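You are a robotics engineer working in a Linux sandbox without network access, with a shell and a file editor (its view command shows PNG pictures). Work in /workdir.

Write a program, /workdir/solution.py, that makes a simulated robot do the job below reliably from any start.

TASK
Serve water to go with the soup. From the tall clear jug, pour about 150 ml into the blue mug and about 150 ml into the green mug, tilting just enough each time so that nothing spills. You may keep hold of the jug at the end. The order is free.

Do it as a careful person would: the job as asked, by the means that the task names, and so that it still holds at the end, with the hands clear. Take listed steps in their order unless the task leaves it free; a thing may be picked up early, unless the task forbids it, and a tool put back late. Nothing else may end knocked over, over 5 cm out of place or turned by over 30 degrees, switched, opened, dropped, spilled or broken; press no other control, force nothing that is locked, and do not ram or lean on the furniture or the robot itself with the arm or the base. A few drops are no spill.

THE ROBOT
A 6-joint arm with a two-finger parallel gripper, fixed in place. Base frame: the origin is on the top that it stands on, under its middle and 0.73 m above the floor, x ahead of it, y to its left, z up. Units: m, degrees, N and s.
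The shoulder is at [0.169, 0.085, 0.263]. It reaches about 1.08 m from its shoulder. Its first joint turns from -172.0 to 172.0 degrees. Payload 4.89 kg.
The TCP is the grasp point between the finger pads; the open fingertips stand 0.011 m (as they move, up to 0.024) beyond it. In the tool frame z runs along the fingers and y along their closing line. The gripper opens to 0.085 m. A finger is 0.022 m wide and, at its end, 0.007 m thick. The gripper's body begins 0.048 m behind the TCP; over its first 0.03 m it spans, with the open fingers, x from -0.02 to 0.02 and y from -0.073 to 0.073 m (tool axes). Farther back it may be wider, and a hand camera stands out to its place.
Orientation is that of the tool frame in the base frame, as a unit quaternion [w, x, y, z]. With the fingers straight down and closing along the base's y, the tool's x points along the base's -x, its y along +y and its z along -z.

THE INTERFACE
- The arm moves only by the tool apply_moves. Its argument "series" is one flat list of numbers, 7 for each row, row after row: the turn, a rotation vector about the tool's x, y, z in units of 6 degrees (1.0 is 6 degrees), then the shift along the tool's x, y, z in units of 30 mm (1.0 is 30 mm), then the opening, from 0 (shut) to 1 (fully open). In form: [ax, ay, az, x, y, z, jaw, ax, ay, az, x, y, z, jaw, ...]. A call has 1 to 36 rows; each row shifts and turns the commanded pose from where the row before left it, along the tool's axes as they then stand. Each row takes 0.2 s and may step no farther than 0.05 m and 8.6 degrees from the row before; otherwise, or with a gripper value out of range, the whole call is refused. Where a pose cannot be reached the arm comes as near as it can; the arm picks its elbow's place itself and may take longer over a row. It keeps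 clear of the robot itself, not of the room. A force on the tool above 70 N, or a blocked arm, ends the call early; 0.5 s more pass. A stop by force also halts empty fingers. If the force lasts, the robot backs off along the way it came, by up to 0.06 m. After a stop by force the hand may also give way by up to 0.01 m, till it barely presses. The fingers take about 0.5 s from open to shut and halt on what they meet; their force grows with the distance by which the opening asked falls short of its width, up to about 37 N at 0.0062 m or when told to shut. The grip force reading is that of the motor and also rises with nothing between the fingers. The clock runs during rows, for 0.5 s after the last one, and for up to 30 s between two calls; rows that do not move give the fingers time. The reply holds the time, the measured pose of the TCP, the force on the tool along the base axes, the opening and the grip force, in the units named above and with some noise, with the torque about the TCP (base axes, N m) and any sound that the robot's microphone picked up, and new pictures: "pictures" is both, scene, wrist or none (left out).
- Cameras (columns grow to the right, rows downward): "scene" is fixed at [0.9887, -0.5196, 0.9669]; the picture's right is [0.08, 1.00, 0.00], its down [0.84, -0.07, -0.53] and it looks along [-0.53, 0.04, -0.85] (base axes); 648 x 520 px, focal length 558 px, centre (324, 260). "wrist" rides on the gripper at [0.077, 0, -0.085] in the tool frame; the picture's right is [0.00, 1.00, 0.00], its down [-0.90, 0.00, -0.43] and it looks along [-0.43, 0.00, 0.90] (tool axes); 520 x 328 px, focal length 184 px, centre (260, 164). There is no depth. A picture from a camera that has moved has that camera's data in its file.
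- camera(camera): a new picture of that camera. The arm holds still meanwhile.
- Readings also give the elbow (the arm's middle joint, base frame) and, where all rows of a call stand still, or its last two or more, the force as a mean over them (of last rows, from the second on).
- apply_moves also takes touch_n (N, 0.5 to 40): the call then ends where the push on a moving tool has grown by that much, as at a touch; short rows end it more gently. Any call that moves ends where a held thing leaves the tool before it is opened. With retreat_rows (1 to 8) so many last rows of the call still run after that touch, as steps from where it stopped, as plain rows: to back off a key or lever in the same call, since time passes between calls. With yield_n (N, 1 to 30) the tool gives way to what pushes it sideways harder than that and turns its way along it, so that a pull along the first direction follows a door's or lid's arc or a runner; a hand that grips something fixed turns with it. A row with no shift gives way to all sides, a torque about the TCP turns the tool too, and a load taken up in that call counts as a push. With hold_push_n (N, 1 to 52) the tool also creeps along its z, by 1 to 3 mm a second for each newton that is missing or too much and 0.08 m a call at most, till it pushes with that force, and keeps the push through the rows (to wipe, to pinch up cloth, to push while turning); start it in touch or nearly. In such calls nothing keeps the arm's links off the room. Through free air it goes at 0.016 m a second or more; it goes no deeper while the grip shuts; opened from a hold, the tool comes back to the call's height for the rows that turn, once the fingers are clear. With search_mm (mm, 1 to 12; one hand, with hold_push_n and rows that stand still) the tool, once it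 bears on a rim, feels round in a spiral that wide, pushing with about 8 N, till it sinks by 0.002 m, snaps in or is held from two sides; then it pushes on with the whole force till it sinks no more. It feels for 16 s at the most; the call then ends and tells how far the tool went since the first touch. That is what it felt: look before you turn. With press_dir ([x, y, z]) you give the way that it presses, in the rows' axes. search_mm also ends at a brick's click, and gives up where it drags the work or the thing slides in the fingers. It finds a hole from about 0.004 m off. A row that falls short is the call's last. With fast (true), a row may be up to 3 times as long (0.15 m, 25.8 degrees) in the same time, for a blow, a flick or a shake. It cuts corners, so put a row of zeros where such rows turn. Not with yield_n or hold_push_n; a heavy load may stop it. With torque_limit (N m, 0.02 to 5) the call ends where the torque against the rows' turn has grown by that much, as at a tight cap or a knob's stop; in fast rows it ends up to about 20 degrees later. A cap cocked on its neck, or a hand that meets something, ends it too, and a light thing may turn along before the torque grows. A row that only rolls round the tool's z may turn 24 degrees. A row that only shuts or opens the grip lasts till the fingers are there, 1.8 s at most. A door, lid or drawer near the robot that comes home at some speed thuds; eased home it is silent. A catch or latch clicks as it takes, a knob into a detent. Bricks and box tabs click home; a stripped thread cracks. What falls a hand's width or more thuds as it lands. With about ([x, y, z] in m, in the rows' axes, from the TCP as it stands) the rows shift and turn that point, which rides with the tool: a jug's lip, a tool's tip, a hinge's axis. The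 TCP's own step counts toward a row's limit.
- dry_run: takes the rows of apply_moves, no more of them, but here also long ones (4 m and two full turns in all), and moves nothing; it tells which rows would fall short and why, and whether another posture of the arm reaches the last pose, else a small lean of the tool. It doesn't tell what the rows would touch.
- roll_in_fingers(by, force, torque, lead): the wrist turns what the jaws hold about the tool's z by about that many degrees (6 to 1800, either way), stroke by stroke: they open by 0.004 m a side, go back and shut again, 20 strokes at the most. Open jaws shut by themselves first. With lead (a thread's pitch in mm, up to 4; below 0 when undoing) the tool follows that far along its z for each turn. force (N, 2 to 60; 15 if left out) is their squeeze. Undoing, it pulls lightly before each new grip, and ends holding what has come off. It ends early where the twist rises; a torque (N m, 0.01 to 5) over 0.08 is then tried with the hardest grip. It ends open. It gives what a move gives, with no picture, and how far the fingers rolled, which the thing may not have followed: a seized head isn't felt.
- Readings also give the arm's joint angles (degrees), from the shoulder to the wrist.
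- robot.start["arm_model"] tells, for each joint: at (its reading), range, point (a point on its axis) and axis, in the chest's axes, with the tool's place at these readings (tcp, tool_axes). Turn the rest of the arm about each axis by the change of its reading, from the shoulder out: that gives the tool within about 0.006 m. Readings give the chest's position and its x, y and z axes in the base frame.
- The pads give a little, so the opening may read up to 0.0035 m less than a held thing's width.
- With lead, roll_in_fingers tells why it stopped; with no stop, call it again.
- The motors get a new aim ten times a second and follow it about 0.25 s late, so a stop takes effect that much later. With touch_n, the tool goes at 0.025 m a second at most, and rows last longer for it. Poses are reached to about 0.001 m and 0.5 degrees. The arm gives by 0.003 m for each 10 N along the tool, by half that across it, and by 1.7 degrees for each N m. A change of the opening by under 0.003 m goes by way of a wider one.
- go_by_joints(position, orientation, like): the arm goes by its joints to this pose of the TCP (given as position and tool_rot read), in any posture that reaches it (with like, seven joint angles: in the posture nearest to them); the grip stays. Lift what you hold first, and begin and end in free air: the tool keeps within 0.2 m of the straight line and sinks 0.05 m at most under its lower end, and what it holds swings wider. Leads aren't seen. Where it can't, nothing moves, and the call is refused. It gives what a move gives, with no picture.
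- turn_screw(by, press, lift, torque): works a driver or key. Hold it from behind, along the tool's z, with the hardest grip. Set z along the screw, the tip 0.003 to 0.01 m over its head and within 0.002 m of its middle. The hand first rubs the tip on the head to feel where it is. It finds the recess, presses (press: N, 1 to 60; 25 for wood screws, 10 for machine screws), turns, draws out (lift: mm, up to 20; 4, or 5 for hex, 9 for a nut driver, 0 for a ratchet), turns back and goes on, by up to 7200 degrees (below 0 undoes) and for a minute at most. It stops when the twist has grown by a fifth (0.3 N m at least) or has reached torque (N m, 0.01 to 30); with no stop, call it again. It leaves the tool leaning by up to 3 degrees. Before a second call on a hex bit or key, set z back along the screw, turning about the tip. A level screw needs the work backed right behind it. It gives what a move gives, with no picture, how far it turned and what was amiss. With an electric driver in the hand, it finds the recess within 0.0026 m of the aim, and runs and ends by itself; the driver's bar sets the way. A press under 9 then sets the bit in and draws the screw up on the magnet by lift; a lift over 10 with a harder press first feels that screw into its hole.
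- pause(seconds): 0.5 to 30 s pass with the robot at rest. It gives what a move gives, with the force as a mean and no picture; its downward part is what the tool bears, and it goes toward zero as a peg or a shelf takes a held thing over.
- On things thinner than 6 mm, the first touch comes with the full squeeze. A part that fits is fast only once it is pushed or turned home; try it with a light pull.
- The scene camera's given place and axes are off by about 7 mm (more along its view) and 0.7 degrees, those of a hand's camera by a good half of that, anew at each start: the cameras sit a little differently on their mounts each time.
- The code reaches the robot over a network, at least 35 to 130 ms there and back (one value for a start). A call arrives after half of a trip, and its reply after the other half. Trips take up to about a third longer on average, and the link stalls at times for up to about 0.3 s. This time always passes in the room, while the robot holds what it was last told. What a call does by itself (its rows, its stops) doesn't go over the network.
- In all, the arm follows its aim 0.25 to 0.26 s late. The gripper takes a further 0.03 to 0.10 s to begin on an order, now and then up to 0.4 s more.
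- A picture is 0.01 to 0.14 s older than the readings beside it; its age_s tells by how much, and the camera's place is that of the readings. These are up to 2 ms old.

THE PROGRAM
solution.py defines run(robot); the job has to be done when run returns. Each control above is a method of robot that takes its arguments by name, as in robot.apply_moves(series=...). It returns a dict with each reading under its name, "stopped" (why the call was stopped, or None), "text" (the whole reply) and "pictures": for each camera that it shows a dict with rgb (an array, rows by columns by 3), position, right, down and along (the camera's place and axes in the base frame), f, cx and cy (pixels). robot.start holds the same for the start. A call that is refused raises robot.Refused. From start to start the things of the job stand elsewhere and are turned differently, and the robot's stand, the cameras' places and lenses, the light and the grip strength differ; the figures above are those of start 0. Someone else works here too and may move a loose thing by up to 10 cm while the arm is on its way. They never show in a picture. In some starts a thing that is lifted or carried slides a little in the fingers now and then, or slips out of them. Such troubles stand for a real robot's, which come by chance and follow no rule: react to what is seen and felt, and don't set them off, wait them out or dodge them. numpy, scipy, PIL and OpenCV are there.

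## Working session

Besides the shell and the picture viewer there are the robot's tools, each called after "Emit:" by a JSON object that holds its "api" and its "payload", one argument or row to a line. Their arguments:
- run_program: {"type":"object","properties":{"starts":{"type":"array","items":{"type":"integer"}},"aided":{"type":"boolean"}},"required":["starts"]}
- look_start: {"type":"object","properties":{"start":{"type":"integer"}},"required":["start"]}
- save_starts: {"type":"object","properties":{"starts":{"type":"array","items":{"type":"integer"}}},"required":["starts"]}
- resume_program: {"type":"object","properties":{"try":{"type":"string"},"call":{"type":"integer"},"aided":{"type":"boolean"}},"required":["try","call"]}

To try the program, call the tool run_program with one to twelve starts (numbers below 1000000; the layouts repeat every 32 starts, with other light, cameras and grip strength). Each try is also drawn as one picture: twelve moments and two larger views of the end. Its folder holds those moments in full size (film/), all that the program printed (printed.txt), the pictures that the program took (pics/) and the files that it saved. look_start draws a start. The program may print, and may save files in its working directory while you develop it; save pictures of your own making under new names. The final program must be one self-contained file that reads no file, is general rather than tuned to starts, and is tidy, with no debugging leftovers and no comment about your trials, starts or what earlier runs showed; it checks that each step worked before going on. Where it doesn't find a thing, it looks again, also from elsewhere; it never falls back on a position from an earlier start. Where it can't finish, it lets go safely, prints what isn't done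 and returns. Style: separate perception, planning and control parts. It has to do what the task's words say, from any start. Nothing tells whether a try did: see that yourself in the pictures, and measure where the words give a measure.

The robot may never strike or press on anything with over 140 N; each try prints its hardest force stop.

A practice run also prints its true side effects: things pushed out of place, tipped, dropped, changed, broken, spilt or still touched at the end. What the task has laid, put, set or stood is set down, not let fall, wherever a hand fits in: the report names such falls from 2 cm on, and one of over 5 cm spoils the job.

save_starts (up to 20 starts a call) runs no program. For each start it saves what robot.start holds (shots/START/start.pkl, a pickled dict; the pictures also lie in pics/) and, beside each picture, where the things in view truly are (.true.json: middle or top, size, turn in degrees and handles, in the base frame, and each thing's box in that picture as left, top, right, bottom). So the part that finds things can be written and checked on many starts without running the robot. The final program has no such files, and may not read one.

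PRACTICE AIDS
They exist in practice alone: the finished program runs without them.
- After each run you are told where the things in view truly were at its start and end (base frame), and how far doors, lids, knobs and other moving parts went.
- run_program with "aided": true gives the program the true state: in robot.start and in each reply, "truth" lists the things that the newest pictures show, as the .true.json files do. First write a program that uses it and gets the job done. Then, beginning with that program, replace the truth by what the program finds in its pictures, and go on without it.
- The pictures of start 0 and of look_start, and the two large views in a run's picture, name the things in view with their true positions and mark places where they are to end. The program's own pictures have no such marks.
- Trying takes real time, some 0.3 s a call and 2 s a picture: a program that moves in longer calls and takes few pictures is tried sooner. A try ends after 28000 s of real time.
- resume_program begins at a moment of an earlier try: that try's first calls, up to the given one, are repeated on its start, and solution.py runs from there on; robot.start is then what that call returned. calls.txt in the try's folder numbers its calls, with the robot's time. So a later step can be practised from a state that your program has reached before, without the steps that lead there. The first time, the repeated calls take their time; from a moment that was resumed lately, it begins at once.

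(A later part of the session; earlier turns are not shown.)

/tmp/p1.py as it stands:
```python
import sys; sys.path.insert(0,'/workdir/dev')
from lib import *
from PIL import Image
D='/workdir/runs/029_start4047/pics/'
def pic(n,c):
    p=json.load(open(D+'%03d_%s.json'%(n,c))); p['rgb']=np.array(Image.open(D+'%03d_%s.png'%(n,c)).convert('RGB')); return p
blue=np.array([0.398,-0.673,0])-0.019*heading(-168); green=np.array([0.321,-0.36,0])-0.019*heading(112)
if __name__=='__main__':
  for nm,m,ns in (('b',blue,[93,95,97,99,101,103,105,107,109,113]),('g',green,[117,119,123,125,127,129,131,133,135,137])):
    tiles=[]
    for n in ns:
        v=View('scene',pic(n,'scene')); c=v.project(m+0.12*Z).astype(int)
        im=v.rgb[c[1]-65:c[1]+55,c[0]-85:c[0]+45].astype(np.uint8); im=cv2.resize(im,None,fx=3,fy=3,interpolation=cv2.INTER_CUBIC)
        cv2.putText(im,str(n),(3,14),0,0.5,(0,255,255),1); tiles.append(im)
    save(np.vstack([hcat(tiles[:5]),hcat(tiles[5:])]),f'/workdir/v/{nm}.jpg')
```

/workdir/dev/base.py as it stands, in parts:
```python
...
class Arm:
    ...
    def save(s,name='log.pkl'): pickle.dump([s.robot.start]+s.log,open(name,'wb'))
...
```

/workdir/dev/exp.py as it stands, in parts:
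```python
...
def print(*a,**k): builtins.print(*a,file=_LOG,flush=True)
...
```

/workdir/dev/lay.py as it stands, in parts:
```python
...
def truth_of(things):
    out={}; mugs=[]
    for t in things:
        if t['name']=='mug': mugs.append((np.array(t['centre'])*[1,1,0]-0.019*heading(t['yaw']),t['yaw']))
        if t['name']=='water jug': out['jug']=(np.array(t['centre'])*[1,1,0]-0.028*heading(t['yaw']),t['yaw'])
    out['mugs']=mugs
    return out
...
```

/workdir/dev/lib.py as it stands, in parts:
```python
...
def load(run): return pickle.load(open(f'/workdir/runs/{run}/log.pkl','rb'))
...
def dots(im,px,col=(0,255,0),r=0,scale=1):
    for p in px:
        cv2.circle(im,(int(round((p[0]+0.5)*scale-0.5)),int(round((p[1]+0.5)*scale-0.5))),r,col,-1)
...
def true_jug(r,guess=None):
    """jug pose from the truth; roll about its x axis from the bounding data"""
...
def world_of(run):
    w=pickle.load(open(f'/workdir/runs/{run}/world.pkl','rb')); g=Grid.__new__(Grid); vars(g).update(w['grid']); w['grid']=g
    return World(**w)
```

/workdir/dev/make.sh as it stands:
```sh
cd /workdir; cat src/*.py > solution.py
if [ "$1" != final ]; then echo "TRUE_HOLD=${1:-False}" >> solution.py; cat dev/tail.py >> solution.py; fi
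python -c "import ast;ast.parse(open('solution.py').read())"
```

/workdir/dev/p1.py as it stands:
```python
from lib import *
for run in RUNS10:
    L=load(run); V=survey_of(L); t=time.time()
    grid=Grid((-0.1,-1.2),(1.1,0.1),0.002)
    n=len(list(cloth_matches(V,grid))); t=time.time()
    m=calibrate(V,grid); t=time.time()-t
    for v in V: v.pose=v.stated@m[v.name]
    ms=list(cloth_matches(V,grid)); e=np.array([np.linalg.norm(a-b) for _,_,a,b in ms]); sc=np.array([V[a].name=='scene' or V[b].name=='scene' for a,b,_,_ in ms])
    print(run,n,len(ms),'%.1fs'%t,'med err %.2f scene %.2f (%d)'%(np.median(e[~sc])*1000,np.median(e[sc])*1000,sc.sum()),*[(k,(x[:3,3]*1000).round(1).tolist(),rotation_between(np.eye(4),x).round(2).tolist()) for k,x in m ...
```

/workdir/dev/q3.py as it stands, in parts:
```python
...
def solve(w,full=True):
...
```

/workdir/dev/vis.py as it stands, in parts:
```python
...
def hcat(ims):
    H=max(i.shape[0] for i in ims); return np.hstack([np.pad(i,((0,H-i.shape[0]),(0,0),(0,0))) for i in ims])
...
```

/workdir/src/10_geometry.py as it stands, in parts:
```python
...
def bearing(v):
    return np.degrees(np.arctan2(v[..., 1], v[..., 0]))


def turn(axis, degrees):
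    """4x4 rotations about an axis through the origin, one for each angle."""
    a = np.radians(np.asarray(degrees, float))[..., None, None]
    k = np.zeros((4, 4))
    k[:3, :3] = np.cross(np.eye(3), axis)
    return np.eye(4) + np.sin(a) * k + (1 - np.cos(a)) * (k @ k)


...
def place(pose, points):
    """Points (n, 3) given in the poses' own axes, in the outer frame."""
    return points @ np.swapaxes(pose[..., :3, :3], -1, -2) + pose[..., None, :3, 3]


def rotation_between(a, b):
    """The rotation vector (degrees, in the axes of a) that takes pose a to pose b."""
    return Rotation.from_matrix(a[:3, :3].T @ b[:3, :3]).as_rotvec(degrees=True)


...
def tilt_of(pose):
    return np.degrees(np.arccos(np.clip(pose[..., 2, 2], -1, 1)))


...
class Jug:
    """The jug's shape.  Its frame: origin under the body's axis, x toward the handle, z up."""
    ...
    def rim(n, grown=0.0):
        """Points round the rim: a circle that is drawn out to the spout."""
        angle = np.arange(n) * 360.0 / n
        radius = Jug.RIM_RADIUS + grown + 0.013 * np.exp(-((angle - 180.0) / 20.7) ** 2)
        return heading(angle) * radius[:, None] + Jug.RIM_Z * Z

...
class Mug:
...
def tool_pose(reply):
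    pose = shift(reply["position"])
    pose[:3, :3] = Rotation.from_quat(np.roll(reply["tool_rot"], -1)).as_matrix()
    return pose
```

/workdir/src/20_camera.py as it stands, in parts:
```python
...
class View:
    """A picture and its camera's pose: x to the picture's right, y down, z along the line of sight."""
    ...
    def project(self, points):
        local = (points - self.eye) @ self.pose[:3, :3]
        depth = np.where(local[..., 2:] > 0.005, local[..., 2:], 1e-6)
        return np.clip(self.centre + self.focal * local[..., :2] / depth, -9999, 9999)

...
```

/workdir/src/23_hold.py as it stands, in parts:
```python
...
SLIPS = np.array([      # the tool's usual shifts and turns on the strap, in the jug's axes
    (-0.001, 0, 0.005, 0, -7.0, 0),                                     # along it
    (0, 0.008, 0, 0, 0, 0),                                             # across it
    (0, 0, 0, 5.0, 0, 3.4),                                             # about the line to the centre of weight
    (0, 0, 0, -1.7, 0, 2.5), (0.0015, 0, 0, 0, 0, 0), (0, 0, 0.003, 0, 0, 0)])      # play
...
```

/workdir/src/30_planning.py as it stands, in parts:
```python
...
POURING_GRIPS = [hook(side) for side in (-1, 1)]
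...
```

View /workdir/v/b.jpg

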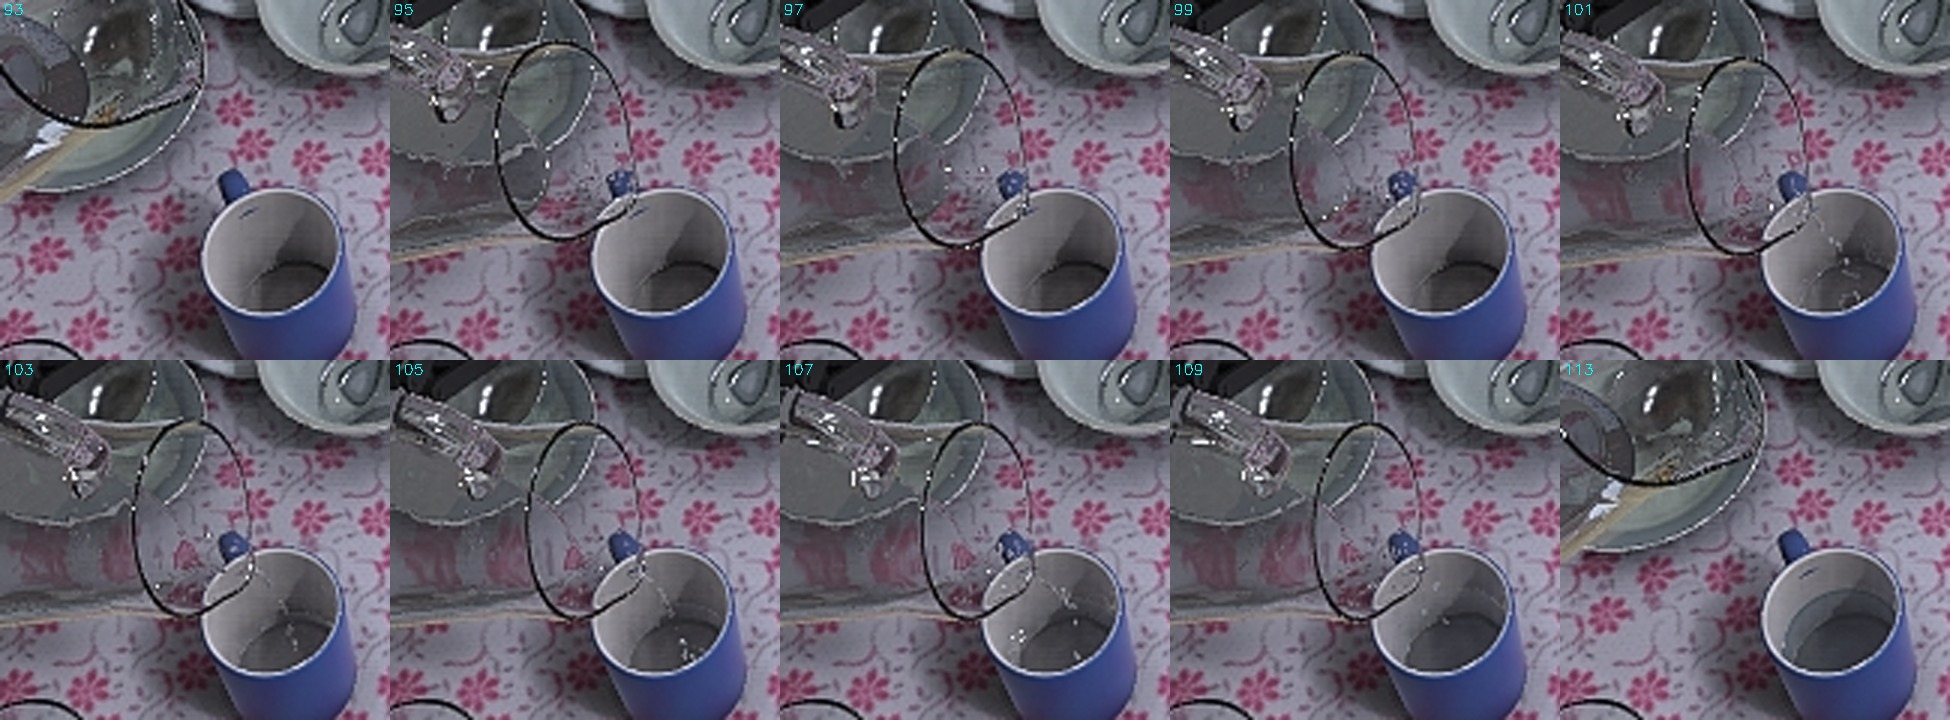

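View /workdir/v/g.jpg

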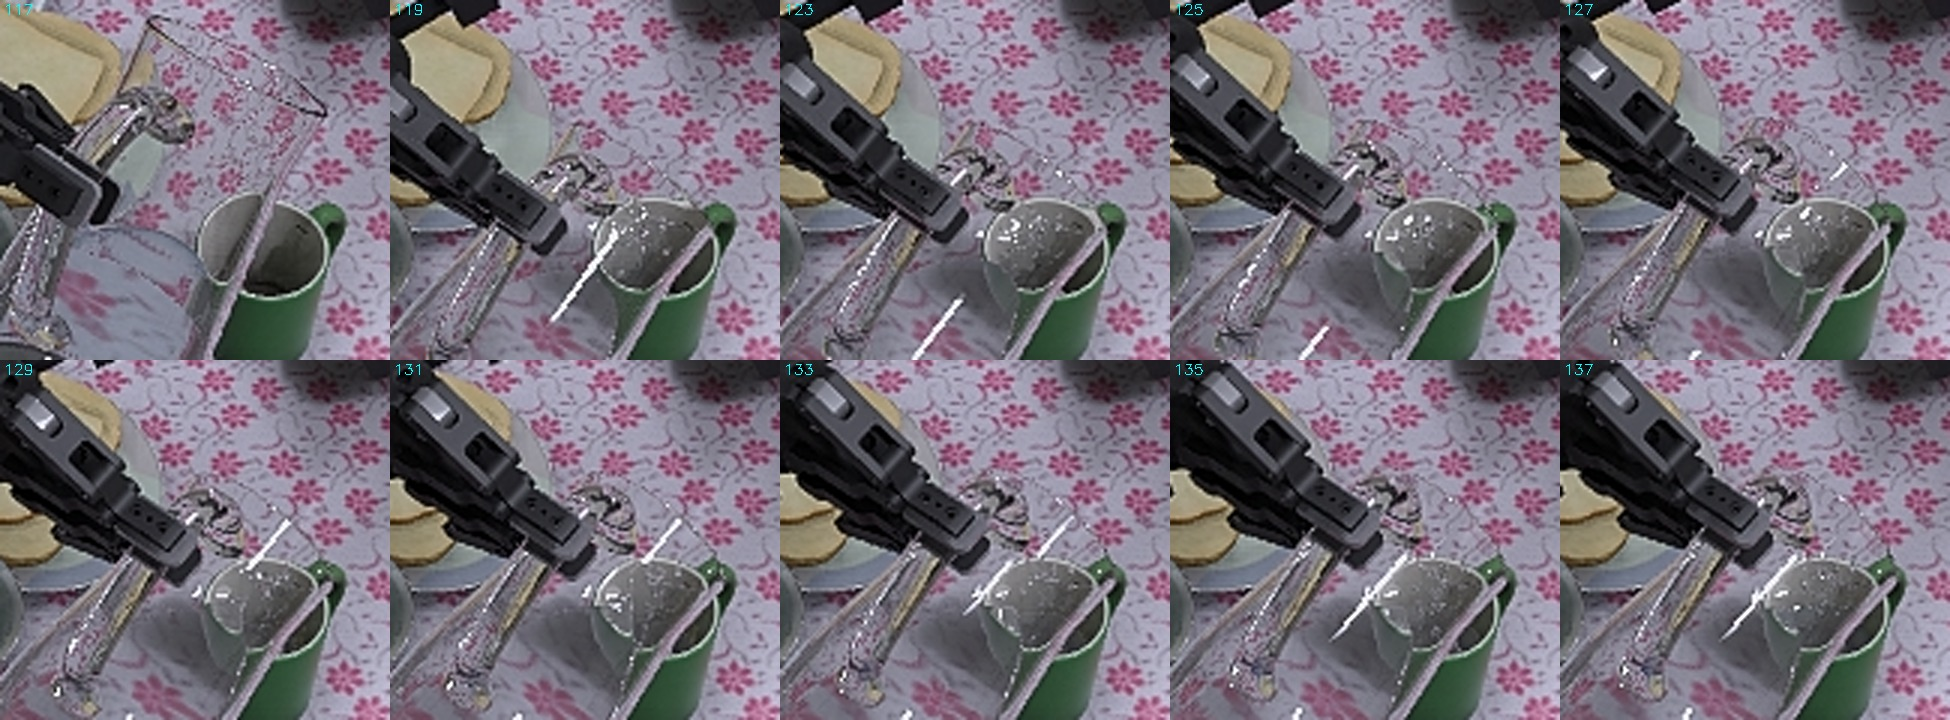

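```bash
cd /workdir; cat > solution.py <<'E'
def run(robot):
    import pickle
    r=robot.apply_moves(series=[0,0,0,0,0,0,0]*5,pictures='both')
    pickle.dump([robot.start,r],open('at.pkl','wb'))
    print(r['text'][:700]); print([t for t in r['truth'] if t['name'] in('water jug','mug')])
E
```

```text
(no output)
```

Emit:
{"api": "resume_program", "payload": {
  "try": "029_start4047",
  "call": 106,
  "aided": true
}}

```text
start 4047: the program ran to its end; ended at 333 s after 1 calls; force stops 0; side effects: water jug tipped; spilled 6 ml or g; water jug is still touched; something was spilt; picture: runs/030_start4047/film.png
truly, at the start (base frame, m): water jug middle [0.552, -0.555, 0.105], turned -113.0 degrees; mug middle [0.398, -0.673, 0.048], turned -168.0 degrees; mug middle [0.321, -0.36, 0.048], turned 112.0 degrees
truly, at the end (base frame, m): water jug middle [0.394, -0.485, 0.189], turned -58.0 degrees; mug middle [0.398, -0.673, 0.048], turned -168.0 degrees; mug middle [0.321, -0.36, 0.048], turned 112.0 degrees; soup spoon middle [0.21, -0.557, 0.038], turned 132.0 degrees; soup bowl middle [0.23, -0.575, 0.028], turned 135.0 degrees; bread slice middle [0.126, -0.505, 0.03]; bread slice middle [0.103, -0.473, 0.039]; bread plate middle [0.12, -0.467, 0.019], turned 135.0 degrees; marrow piece middle [0.09, -0.602, 0.093], turned 135.0 degrees; marrow piece middle [0.068, -0.633, 0.092], turned 135.0 degrees; bread slice middle [0.071, -0.457, 0.029]; onion piece middle [0.038, -0.638, 0.093], turned 135.0 degrees; tumbler middle [0.46, -0.813, 0.046], turned 135.0 degrees; side plate middle [0.212, -0.764, 0.011], turned 135.0 degrees; steel ladle middle [0.214, -0.844, 0.012], turned -81.0 degrees; glass serving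 bowl middle [0.01, -0.587, 0.056], turned 135.0 degrees
time: 332.7
position: [0.3808, -0.4752, 0.2756]
tool_rot: [0.279, 0.425, 0.566, 0.649]
contact_force: [-0.7, 0.1, -12.0]
mean force: [-0.24, -0.19, -11.99]
wrist_torque: [0.32, 0.28, -0.02]
finger_gap: 0.015
finger_force: 33.1
joint angles: [-92.2, 38.6, 0.0, 85.3, 34.1, 32.0, -76.3]
elbow: [0.0531, -0.2642, 0.5923]
joints allow a turn about the tool's z of: [250.0, -100.0]
chest position: [0.0, -0.0, 0.2631]
chest axes: [[1.0, 0.0, -0.0002], [0.0, 1.0, 0.0002], [0.0002, -0.0002, 1.0]]
[{'name': 'water jug', 'centre': [0.394, -0.485, 0.189], 'size': [0.175, 0.119, 0.21], 'yaw': -58.0, 'tilt': 76, 'foot_top_z': [0.079, 0.3], 'handles': [[0.39, -0.478, 0.274]]}, {'name': 'mug', 'centre': [0.398, -0.673, 0.048], 'size': [0.116, 0.078, 0.095], 'yaw': -168.0, 'tilt': 0, 'foot_top_z': [0.0, 0.095], 'handles': [[0.346, -0.684, 0.056]]}, {'name': 'mug', 'centre': [0.321, -0.36, 0.048], 'size': [0.116, 0.078, 0.095], 'yaw': 112.0, 'tilt': 0, 'foot_top_z': [0.0, 0.095], 'handles': [[0.3, -0.311, 0.056]]}]
```

```bash
cd /workdir; bash dev/make.sh False
```

```text
(no output)
```

Emit:
{"api": "run_program", "payload": {
  "starts": [4047,4008,4204,4274],
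  "aided": true
}}

```text
start 4047: the program ran to its end; ended at 462 s after 147 calls; force stops 0; side effects: none; picture: runs/031_start4047/film.png
truly, at the start (base frame, m): water jug middle [0.552, -0.555, 0.105], turned -113.0 degrees; mug middle [0.398, -0.673, 0.048], turned -168.0 degrees; mug middle [0.321, -0.36, 0.048], turned 112.0 degrees
truly, at the end (base frame, m): water jug middle [0.572, -0.533, 0.105], turned -166.0 degrees; mug middle [0.398, -0.673, 0.048], turned -168.0 degrees; mug middle [0.321, -0.36, 0.048], turned 112.0 degrees; soup bowl middle [0.23, -0.575, 0.028], turned 135.0 degrees; soup spoon middle [0.21, -0.557, 0.038], turned 132.0 degrees
165 152

start 4008: the program ran to its end; ended at 463 s after 146 calls; force stops 0; side effects: none; picture: runs/031_start4008/film.png
truly, at the start (base frame, m): water jug middle [0.472, -0.666, 0.105], turned 44.0 degrees; mug middle [0.357, -0.513, 0.048], turned -60.0 degrees; mug middle [0.214, -0.323, 0.048], turned -127.0 degrees
truly, at the end (base frame, m): water jug middle [0.562, -0.513, 0.105], turned 61.0 degrees; mug middle [0.357, -0.513, 0.048], turned -60.0 degrees; mug middle [0.214, -0.323, 0.048], turned -127.0 degrees
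152 151

start 4204: the program ran to its end; ended at 443 s after 144 calls; force stops 0; side effects: none; picture: runs/031_start4204/film.png
truly, at the start (base frame, m): water jug middle [0.66, -0.612, 0.105], turned -81.0 degrees; mug middle [0.364, -0.688, 0.048], turned -32.0 degrees; mug middle [0.313, -0.249, 0.048], turned -122.0 degrees
truly, at the end (base frame, m): water jug middle [0.443, -0.548, 0.105], turned -137.0 degrees; mug middle [0.364, -0.688, 0.048], turned -32.0 degrees; mug middle [0.313, -0.249, 0.048], turned -122.0 degrees; soup bowl middle [0.195, -0.61, 0.028], turned 135.0 degrees; soup spoon middle [0.175, -0.592, 0.038], turned 132.0 degrees; marrow piece middle [0.05, -0.614, 0.094], turned 135.0 degrees; marrow piece middle [0.047, -0.594, 0.094], turned 135.0 degrees; marrow piece middle [0.054, -0.637, 0.093], turned 135.0 degrees; marrow piece middle [0.034, -0.577, 0.094], turned 135.0 degrees; bread slice middle [0.091, -0.541, 0.03]; bread slice middle [0.067, -0.508, 0.039]
143 166

start 4274: the program ran to its end; ended at 481 s after 151 calls; force stops 0; side effects: none; picture: runs/031_start4274/film.png
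truly, at the start (base frame, m): water jug middle [0.641, -0.594, 0.105], turned -31.0 degrees; mug middle [0.423, -0.428, 0.048], turned 107.0 degrees; mug middle [0.17, -0.287, 0.048], turned -148.0 degrees
truly, at the end (base frame, m): water jug middle [0.593, -0.631, 0.105], turned -93.0 degrees; mug middle [0.423, -0.428, 0.048], turned 107.0 degrees; mug middle [0.17, -0.287, 0.048], turned -148.0 degrees
147 147
```

```bash
cd /workdir; bash dev/make.sh final
```

```text
(no output)
```

```bash
cd /workdir; export OMP_NUM_THREADS=1; ls dev | tr '\n' ' '; cat > /tmp/p2.py <<'E'
import sys; sys.path.insert(0,'/workdir/dev'); sys.path.insert(0,'/tmp')
from p1 import *
np.set_printoptions(suppress=True,precision=1,linewidth=200)
def slips(g,h): return np.linalg.solve(SLIPS.T,np.r_[h[:3,3]-g[:3,3],g[:3,:3]@rotation_between(g,h)])
if __name__=='__main__':
  A=pickle.load(open('/workdir/runs/030_start4047/at.pkl','rb'))
  r=A[1]; J=true_jug(r); T=tool_pose(r); lip=place(J,Jug.LIP[None])[0]; yaw=bearing(J[:3,1])-90
  R=turn(Z,yaw)[:3,:3]
  print('lip rel mug (jug axes, mm)',(lip-green)@R*1000,'tilt',tilt_of(J),'roll',np.degrees(np.arcsin(J[2,1])))
  g=min(POURING_GRIPS,key=lambda g:np.linalg.norm(rotation_between(g.pose,np.linalg.inv(J)@T)))
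  print('true slips',slips(g.pose,np.linalg.inv(J)@T))
  for run in ['031_start4047','031_start4008','031_start4204','031_start4274']:
    L=load(run); w=world_of(run); print(run)
    tm=[m for m,_ in truth_of(L[0]['truth'])['mugs']]
    print(' mug err',[ (1000*(c-min(tm,key=lambda m:np.linalg.norm(m-c))))[:2] for c in w.mugs.values()])
    for i,r in enumerate(L[:-1]):
        if r.get('aloft') and r.get('pictures') and any(t['name']=='water jug' for t in r['truth']):
            J=true_jug(r); T=tool_pose(r); h=L[i+1]['hold']; E=T@np.linalg.inv(h); R=turn(Z,bearing(J[:3,1])-90)[:3,:3]
            lip,el=place(np.array([J,E]),Jug.LIP[None])[:,0]; m=min(tm,key=lambda m:np.linalg.norm(m-lip))
            if i%4<2 or tilt_of(J)<50: print(i,'tilt %.0f'%tilt_of(J),'lip',(lip-m)@R*1000,'esterr',(el-lip)@R*1000,'true',slips(r['grip'],np.linalg.inv(J)@T),'est',slips(r['grip'],h))
E
python /tmp/p2.py
```

```text
a1.py a2.py all32.sh base.py disturb.py e1.py e2.py e3.py e4.py e5.py e6.py e7.py e8.py e9.py ed.py ends.py exp.py h0.py h1.py h2.py h3.py h4.py h5.py h6.py head.py kin.py lay.py lib.py m1.py m2.py make.sh maps.py mugrim.py mugviews.py mugviews2.py mugviews3.py n1.py n2.py n3.py n4.py n5.py p1.py p10.py p2.py p3.py p4.py p5.py p6.py p7.py p8.py p9.py q1.py q2.py q3.py q4.py q5.py r1.py rimtest.py rl.py rl2.py standoffs.py t1.py t2.py t3.py tail.py tb.py tb2.py tb3.py tb4.py tb5.py v1.py vis.py w1.py weigh.py x.sh x1.py lip rel mug (jug axes, mm) [  3.    0.1 129.7] tilt 75.8507447780383 roll -0.1485549483752983
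true slips [ 0.1 -0.4 -0.2  0.2 -0.4  0.3]
031_start4047
 mug err [array([-1.2,  2.6]), array([-0.8,  2.5])]
69 tilt 44 lip [-220.9 -198.7  267.7] esterr [-1.8 -1.2  0.4] true [-0.   0.5  0.3  0.  -0.7  0.5] est [-0.  0.  0.  0.  0.  0.]
72 tilt 44 lip [  7.6  -1.3 264.8] esterr [-1.6 -0.5  0.2] true [-0.   1.1  0.4  0.5 -0.9  0.3] est [-0.  0.  0.  0.  0.  0.]
76 tilt 65 lip [  3.2  -0.7 143.6] esterr [ 0.7 -1.7 -2.6] true [ 0.1  1.   0.5  0.3 -0.6  0.1] est [-0.  0.  0.  0.  0.  0.]
80 tilt 68 lip [  4.4  -2.1 135.3] esterr [-2.7 -2.3  1.4] true [ 0.1  1.1  0.4  0.3 -0.9  0.3] est [ 0.2  1.   0.3  0.1 -0.4 -0.2]
84 tilt 70 lip [  6.7   1.4 128.2] esterr [-2.3 -3.5  1.3] true [ 0.2  1.   0.5  0.2 -0.6  0.3] est [ 0.2  1.   0.3  0.1 -0.4 -0.2]
88 tilt 73 lip [  6.4   2.5 125.2] esterr [-1.8 -4.1  0.9] true [ 0.2  1.   0.6  0.3 -0.6  0.1] est [ 0.2  1.   0.3  0.1 -0.4 -0.2]
93 tilt 45 lip [  8.6  -1.5 261.4] esterr [-2.3 -0.9  5.1] true [ 0.   1.1  0.3  0.5 -0.7  0.3] est [ 0.2  1.   0.3  0.1 -0.4 -0.2]
96 tilt 45 lip [  6.8  -4.2 265.4] esterr [-2.  -0.8 -0.8] true [ 0.1  2.   0.6  0.  -1.1  0.4] est [ 0.1  1.6  0.6 -0.8  0.3  0. ]
100 tilt 72 lip [  7.    4.7 125.1] esterr [-3.4 -3.6  0.8] true [ 0.2  2.8  0.8  0.4 -1.   0.4] est [ 0.3  2.7  0.6  0.1  0.  -0.4]
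104 tilt 74 lip [  7.    0.5 126.3] esterr [-3.1 -0.5 -0.5] true [ 0.3  2.9  0.6  0.5 -1.3  0.3] est [ 0.3  2.7  0.6  0.1  0.  -0.4]
108 tilt 77 lip [  5.8   2.2 126.1] esterr [-2.8 -2.1 -0.4] true [ 0.3  2.8  0.8  0.2 -1.1  0.4] est [ 0.3  2.7  0.6  0.1  0.  -0.4]
112 tilt 78 lip [  3.2   3.5 127.7] esterr [-0.4 -1.9 -2.6] true [ 0.4  2.9  0.7  0.3 -1.1  0.3] est [ 0.3  2.7  0.6  0.1  0.  -0.4]
116 tilt 79 lip [  5.2   5.7 126.1] esterr [-2.1 -4.5 -0.3] true [ 0.5  2.8  0.8  0.2 -0.8  0. ] est [ 0.5  2.8  0.6 -0.1  0.1 -0.6]
119 tilt 43 lip [  4.7   5.9 268.8] esterr [-1.3 -6.  -2.5] true [ 0.7  3.2  1.   0.4 -1.1  0.4] est [ 0.5  2.8  0.6 -0.1  0.1 -0.6]
120 tilt 43 lip [  4.7   5.9 268.8] esterr [-1.3 -6.  -2.5] true [ 0.7  3.2  1.   0.4 -1.1  0.4] est [ 0.5  2.8  0.6 -0.1  0.1 -0.6]
123 tilt 44 lip [-386.3  -82.6  265.5] esterr [-1.   1.9  2. ] true [ 0.5  3.4  0.1  0.9 -0.8  0.1] est [ 0.6  3.2  0.3  0.3 -0.3  0.2]
125 tilt 40 lip [-390.4  -93.1  190.1] esterr [-1.  -1.2  2.8] true [ 0.5  3.3  0.3  0.7 -0.6  0.4] est [ 0.6  3.2  0.3  0.3 -0.3  0.2]
031_start4008
 mug err [array([0.5, 0.8]), array([-0.7,  1.1])]
65 tilt 44 lip [ -93.6 -228.3  267.8] esterr [-1.1  2.4 -0.4] true [-0.  -0.2 -0.1 -0.4 -0.7  0.2] est [-0.  0.  0.  0.  0.  0.]
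68 tilt 44 lip [ 10.3  -2.5 267.8] esterr [-1.3  2.  -1. ] true [ 0.  -0.2 -0.1 -0.4 -0.8  0.3] est [-0.  0.  0.  0.  0.  0.]
72 tilt 66 lip [  8.4  -2.5 143.1] esterr [-0.1  2.3 -1.9] true [ 0.1 -0.2 -0.1 -0.4 -0.5  0.3] est [-0.  0.  0.  0.  0.  0.]
76 tilt 69 lip [  9.5  -4.3 133.4] esterr [-0.3  4.6 -1.1] true [ 0.  -0.1 -0.3 -0.2 -0.4  0.2] est [-0.  0.  0.  0.  0.  0.]
80 tilt 71 lip [  8.   -1.8 128.1] esterr [ 0.9  1.9 -2.3] true [ 0.1 -0.2 -0.1 -0.5 -0.5  0.1] est [-0.  0.  0.  0.  0.  0.]
84 tilt 73 lip [  8.5  -4.3 127.3] esterr [ 0.8  3.3 -2.5] true [ 0.1 -0.2 -0.2 -0.2 -0.6  0.2] est [-0.  0.  0.  0.  0.  0.]
89 tilt 44 lip [ 10.4  -2.7 267.8] esterr [-1.4  2.8 -0.3] true [ 0.  -0.2 -0.1 -0.4 -0.7  0.3] est [-0.  0.  0.  0.  0.  0.]
93 tilt 44 lip [  8.6  -0.6 267.6] esterr [-0.7  0.6 -0.4] true [ 0.  -0.2  0.  -0.4 -0.3  0.2] est [-0.  0.  0.  0.  0.  0.]
97 tilt 72 lip [ 11.    0.6 125.5] esterr [-2.9 -1.3  1.4] true [ 0.1 -0.1 -0.3 -0.2 -0.4  0.3] est [ 0.2  0.3 -0.2 -0.2  0.  -0.1]
101 tilt 74 lip [ 11.    2.4 124.4] esterr [-1.7 -3.6  0.2] true [ 0.1 -0.2 -0.1 -0.4 -0.5  0.2] est [ 0.2  0.3 -0.2 -0.2  0.  -0.1]
105 tilt 77 lip [  9.6   0.6 125.2] esterr [-1.5 -2.2  0.2] true [ 0.1 -0.1 -0.2 -0.3 -0.5  0. ] est [ 0.2  0.3 -0.2 -0.2  0.  -0.1]
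109 tilt 79 lip [ 10.3   0.5 124.8] esterr [-2.2 -1.7  0.8] true [ 0.1 -0.1 -0.3 -0.1 -0.4  0.1] est [ 0.2  0.3 -0.2 -0.2  0.  -0.1]
114 tilt 45 lip [  9.7   5.7 264.5] esterr [-2.2 -5.2  3.2] true [ 0.  -0.2 -0.  -0.4 -0.6  0.3] est [ 0.2  0.3 -0.2 -0.2  0.  -0.1]
115 tilt 45 lip [  9.7   5.7 264.5] esterr [-2.2 -5.3  3.2] true [ 0.  -0.2 -0.  -0.4 -0.6  0.3] est [ 0.2  0.3 -0.2 -0.2  0.  -0.1]
118 tilt 45 lip [-105.6 -189.5  264.2] esterr [0.6 4.4 0.4] true [ 0.  -0.1 -0.3 -0.1 -0.7  0.2] est [ 0.  -0.1 -0.  -0.1 -1.2  0.2]
120 tilt 39 lip [-112.9 -191.7  192.3] esterr [0.2 1.9 1.2] true [ 0.  -0.2 -0.1 -0.4 -0.6  0.4] est [ 0.  -0.1 -0.  -0.1 -1.2  0.2]
031_start4204
 mug err [array([3.6, 0.3]), array([0.7, 0.6])]
68 tilt 44 lip [-350.9  175.6  268.9] esterr [-1.2  2.  -0.3] true [ 0.   0.7  0.2  0.1 -0.6  0.3] est [-0.  0.  0.  0.  0.  0.]
71 tilt 44 lip [  9.4  -3.2 267.2] esterr [-0.4 -0.1  1.1] true [ 0.1  0.8 -0.   0.3 -0.7  0.4] est [ 0.1  0.4  0.1 -0.5 -1.   0. ]
73 tilt 64 lip [  8.3   5.1 146.6] esterr [ 0.  -4.1  0.4] true [ 0.1  1.2  0.5  0.1 -0.7  0.3] est [ 0.1  0.4  0.1 -0.5 -1.   0. ]
77 tilt 67 lip [  8.4   1.5 137.1] esterr [ 0.6 -0.5 -0.4] true [ 0.1  1.2  0.2  0.3 -0.7  0.2] est [ 0.1  0.4  0.1 -0.5 -1.   0. ]
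81 tilt 70 lip [  9.    4.7 128.3] esterr [ 1.1 -3.2 -0.5] true [ 0.2  1.2  0.4  0.1 -0.5  0.2] est [ 0.1  0.4  0.1 -0.5 -1.   0. ]
85 tilt 73 lip [  8.    4.4 124.4] esterr [-1.9 -5.9  1.8] true [ 0.1  1.2  0.4  0.1 -0.6  0.1] est [ 0.3  0.9  0.1 -0.5 -0.3 -0. ]
89 tilt 74 lip [  9.4  -0.3 125. ] esterr [-0.8  1.5 -0.8] true [ 0.1  1.2  0.2  0.5 -0.9  0. ] est [0.2 0.8 0.2 0.2 0.1 0.1]
92 tilt 45 lip [ 10.8  -1.4 264.1] esterr [-1.7  2.   2. ] true [ 0.1  1.2  0.2  0.3 -0.6  0.3] est [0.2 0.8 0.2 0.2 0.1 0.1]
96 tilt 45 lip [  9.3   1.6 265.5] esterr [-1.9 -0.3  1.4] true [ 0.1  1.2  0.3  0.3 -0.8  0.4] est [0.2 0.8 0.2 0.2 0.1 0.1]
100 tilt 72 lip [  8.8   2.2 126.7] esterr [-0.8  2.4 -0.5] true [ 0.1  1.3  0.1  0.5 -0.8 -0. ] est [0.2 0.8 0.2 0.2 0.1 0.1]
104 tilt 74 lip [  8.9   5.8 126.5] esterr [-0.7 -1.8 -1.1] true [ 0.2  1.1  0.4  0.1 -0.8  0.3] est [0.2 0.8 0.2 0.2 0.1 0.1]
108 tilt 76 lip [  6.9   5.8 127.5] esterr [-2.2 -9.   0.1] true [ 0.2  1.1  0.5 -0.1 -0.7  0.2] est [ 0.3  0.7  0.  -1.   0.5 -0.1]
112 tilt 79 lip [  9.1  11.8 125.2] esterr [-2.4 -7.5  0.2] true [ 0.2  1.1  0.3  0.2 -0.7  0. ] est [ 0.3  0.7  0.  -1.   0.5 -0.1]
115 tilt 46 lip [ 11.    9.2 263.7] esterr [-1.5  0.6  1.1] true [ 0.1  1.2  0.3  0.2 -0.8  0.3] est [ 0.1  1.   0.3  0.1 -0.3 -0.1]
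116 tilt 46 lip [ 11.    9.2 263.7] esterr [-1.5  0.6  1.1] true [ 0.1  1.2  0.3  0.2 -0.8  0.3] est [ 0.1  1.   0.3  0.1 -0.3 -0.1]
118 tilt 45 lip [-68.6 300.1 265.6] esterr [-1.7 -3.2  1.1] true [-0.   2.8  0.5  0.9 -1.3  0.4] est [ 0.   2.5  0.4  0.5 -0.2  0. ]
120 tilt 40 lip [-72.7 309.6 192.4] esterr [-1.5 -2.4  1.9] true [-0.1  2.8  0.5  0.8 -1.1  0.4] est [ 0.   2.5  0.4  0.5 -0.2  0. ]
031_start4274
 mug err [array([-0.2,  4. ]), array([0.4, 3. ])]
71 tilt 42 lip [-111.4  177.6  271.7] esterr [-0.8  0.7 -3.5] true [ 0.2 -0.4 -0.3  0.  -0.7  0.4] est [-0.  0.  0.  0.  0.  0.]
74 tilt 43 lip [  8.6  -4.1 272.2] esterr [-0.4 -3.4  1.4] true [ 0.2 -0.4 -0.2  0.  -0.5  0.3] est [ 0.3 -0.6 -0.2 -0.8 -0.7  0.1]
76 tilt 64 lip [  8.5  -3.  150.9] esterr [ 0.7 -3.  -0.5] true [ 0.4 -0.4 -0.1 -0.1 -0.2  0.3] est [ 0.3 -0.6 -0.2 -0.8 -0.7  0.1]
80 tilt 67 lip [  7.3  -1.8 140.7] esterr [ 1.3 -3.  -1.5] true [ 0.4 -0.4 -0.1 -0.1 -0.5  0.1] est [ 0.3 -0.6 -0.2 -0.8 -0.7  0.1]
84 tilt 70 lip [  7.5  -0.6 131.6] esterr [ 1.2 -4.7 -0.9] true [ 0.4 -0.4 -0.  -0.2 -0.2  0.2] est [ 0.3 -0.6 -0.2 -0.8 -0.7  0.1]
88 tilt 72 lip [  7.9  -3.4 129. ] esterr [ 1.4 -2.  -2.2] true [ 0.4 -0.4 -0.3  0.1 -0.7  0.3] est [ 0.3 -0.6 -0.2 -0.8 -0.7  0.1]
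93 tilt 44 lip [  9.1   3.3 267.5] esterr [-0.2 -7.1  0.1] true [ 0.3 -0.5  0.1 -0.3 -0.6  0.3] est [ 0.3 -0.6 -0.2 -0.8 -0.7  0.1]
98 tilt 44 lip [ 14.8   3.  269.6] esterr [-0.7 -0.4  0.9] true [ 0.3 -0.4 -0.4  0.2 -0.6  0.4] est [ 0.3 -0.6 -0.2 -0.8 -0.7  0.1]
100 tilt 68 lip [ 13.3   7.1 138.4] esterr [ 0.7 -3.7 -1.3] true [ 0.4 -0.4 -0.1 -0.  -0.6  0.3] est [ 0.3 -0.6 -0.2 -0.8 -0.7  0.1]
104 tilt 71 lip [ 12.8   6.9 129.8] esterr [ 1.7 -3.  -1.9] true [ 0.4 -0.4 -0.2 -0.  -0.5  0.2] est [ 0.3 -0.6 -0.2 -0.8 -0.7  0.1]
108 tilt 74 lip [ 11.6  10.5 130.4] esterr [ 2.  -6.3 -1.6] true [ 0.4 -0.5  0.1 -0.4 -0.4  0.1] est [ 0.3 -0.6 -0.2 -0.8 -0.7  0.1]
112 tilt 76 lip [ 12.1   4.8 128.9] esterr [ 1.6 -1.  -1.7] true [ 0.4 -0.4 -0.3  0.1 -0.4  0.3] est [ 0.3 -0.6 -0.2 -0.8 -0.7  0.1]
116 tilt 78 lip [ 10.3   6.4 130.9] esterr [ 1.9 -2.8 -2. ] true [ 0.5 -0.4 -0.2  0.1 -0.5  0.4] est [ 0.3 -0.6 -0.2 -0.8 -0.7  0.1]
120 tilt 78 lip [ 10.5   5.8 132.4] esterr [-1.  -1.4  0.3] true [ 0.5 -0.4 -0.2 -0.  -0.7  0.2] est [ 0.5 -1.  -0.3 -0.8 -0.9 -0. ]
123 tilt 45 lip [ 14.1   7.4 266.1] esterr [-1.  -4.   3.6] true [ 0.3 -0.5  0.  -0.4 -0.6  0.2] est [ 0.5 -1.  -0.3 -0.8 -0.9 -0. ]
124 tilt 45 lip [ 14.1   7.4 266.1] esterr [-1.  -4.   3.6] true [ 0.3 -0.5  0.  -0.4 -0.6  0.2] est [ 0.5 -1.  -0.3 -0.8 -0.9 -0. ]
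127 tilt 45 lip [-25.1 171.5 264.6] esterr [-1.4 -6.4  3.9] true [ 0.3 -0.5  0.2 -0.5 -0.7  0.3] est [ 0.5 -1.  -0.3 -0.8 -0.9 -0. ]
129 tilt 40 lip [-26.3 170.1 188.2] esterr [-1.2 -2.6  4.1] true [ 0.3 -0.5 -0.1 -0.1 -0.7  0.4] est [ 0.5 -1.  -0.3 -0.8 -0.9 -0. ]
```

```bash
cd /workdir; export OMP_NUM_THREADS=1; cat > /tmp/p3.py <<'E'
import sys; sys.path.insert(0,'/tmp')
exec(open('/tmp/p1.py').read().split("if __name__")[0])
A=pickle.load(open('/workdir/runs/030_start4047/at.pkl','rb')); r=A[1]; J=true_jug(r)
L=load('031_start4047'); m=L[100]['mounts']
rows=[]
for r in (A[1],L[108]):
    J=true_jug(r); print(J.round(3), tool_pose(r).round(3), r['wrist_torque'])
    tiles=[]
    for ov in (0,1):
        v=View('scene',r['pictures']['scene'],m['scene']); c=v.project(green+0.12*Z).astype(int); o=c-[85,65]
        im=v.rgb[o[1]:o[1]+120,o[0]:o[0]+130].astype(np.uint8); im=cv2.resize(im,None,fx=4,fy=4,interpolation=cv2.INTER_CUBIC)
        if ov: dots(im,v.project(place(J,Jug.rim(60)))-o,(0,255,0),1,4); dots(im,v.project(green+Mug.RIM)-o,(255,255,0),1,4)
        tiles.append(im)
    v=View('wrist',r['pictures']['wrist'],m['wrist']); im=cv2.resize(v.rgb.astype(np.uint8),None,fx=1.45,fy=1.45); dots(im,v.project(place(J,Jug.rim(60))),(0,255,0),1,1.45); tiles.append(im)
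    rows.append(hcat(tiles))
save(np.vstack(rows),'/workdir/v/a.jpg')
E
python /tmp/p3.py
```

```text
[[ 0.13   0.853 -0.505  0.444]
 [-0.207  0.521  0.828 -0.567]
 [ 0.97  -0.003  0.244  0.14 ]
 [ 0.     0.     0.     1.   ]] [[-0.483  0.119  0.867  0.381]
 [ 0.843 -0.204  0.498 -0.475]
 [ 0.236  0.972 -0.002  0.276]
 [ 0.     0.     0.     1.   ]] [0.32, 0.28, -0.02]
[[ 0.076  0.868 -0.49   0.441]
 [-0.221  0.494  0.841 -0.572]
 [ 0.972  0.044  0.23   0.14 ]
 [ 0.     0.     0.     1.   ]] [[-0.545  0.103  0.832  0.396]
 [ 0.816 -0.165  0.554 -0.466]
 [ 0.195  0.981  0.006  0.273]
 [ 0.     0.     0.     1.   ]] [0.5, 0.05, -0.02]
```

View /workdir/v/a.jpg

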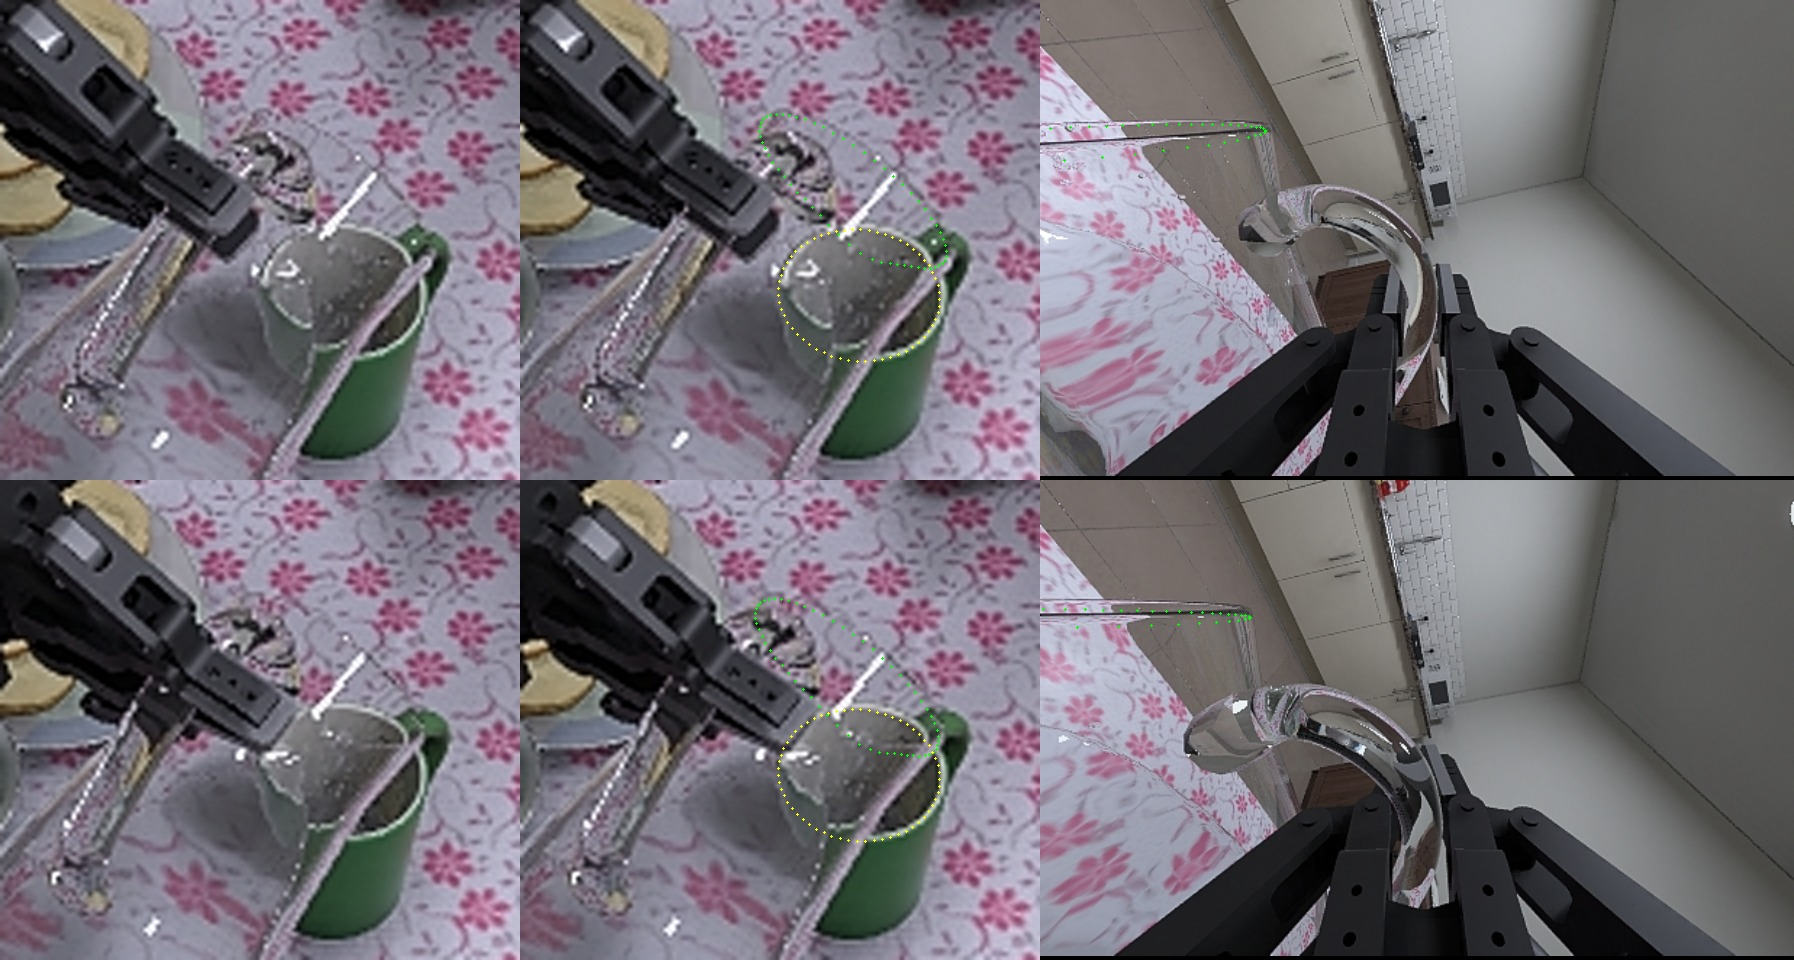

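```bash
cd /workdir; cat > solution.py <<'E'
def run(robot):
    import pickle
    s=robot.start
    pickle.dump([s],open('at.pkl','wb'))
    print(s.get('mean force'),s['finger_force'],[(t['centre'],t['yaw'],t['tilt']) for t in s['truth'] if t['name']=='water jug'])
E
```

```text
(no output)
```

Emit:
{"api": "resume_program", "payload": {
  "try": "029_start4047",
  "call": 91,
  "aided": true
}}

```text
start 4047: the program ran to its end; ended at 264 s after 0 calls; force stops 0; side effects: water jug tipped; spilled 5 ml or g; water jug is still touched; something was spilt; picture: runs/032_start4047/film.png
truly, at the start (base frame, m): water jug middle [0.552, -0.555, 0.105], turned -113.0 degrees; mug middle [0.398, -0.673, 0.048], turned -168.0 degrees; mug middle [0.321, -0.36, 0.048], turned 112.0 degrees
truly, at the end (base frame, m): water jug middle [0.343, -0.794, 0.254], turned -119.0 degrees; mug middle [0.398, -0.673, 0.048], turned -168.0 degrees; mug middle [0.321, -0.36, 0.048], turned 112.0 degrees; steel ladle middle [0.214, -0.844, 0.012], turned -81.0 degrees; tumbler middle [0.46, -0.813, 0.046], turned 135.0 degrees; side plate middle [0.212, -0.764, 0.011], turned 135.0 degrees; bottle cap middle [0.041, -0.745, 0.137], turned 132.0 degrees; marrow piece middle [0.068, -0.633, 0.092], turned 135.0 degrees; olive oil bottle middle [0.041, -0.745, 0.075], turned 132.0 degrees; tumbler middle [0.58, -0.863, 0.046], turned 135.0 degrees; marrow piece middle [0.09, -0.602, 0.093], turned 135.0 degrees; soup bowl middle [0.23, -0.575, 0.028], turned 135.0 degrees; soup spoon middle [0.21, -0.557, 0.038], turned 132.0 degrees; onion piece middle [0.038, -0.638, 0.093], turned 135.0 degrees; tomato piece middle [0.014, -0.612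, 0.09], turned 135.0 degrees
[0.12, 0.26, -12.51] 32.3 [([0.343, -0.794, 0.254], -119.0, 45)]
```

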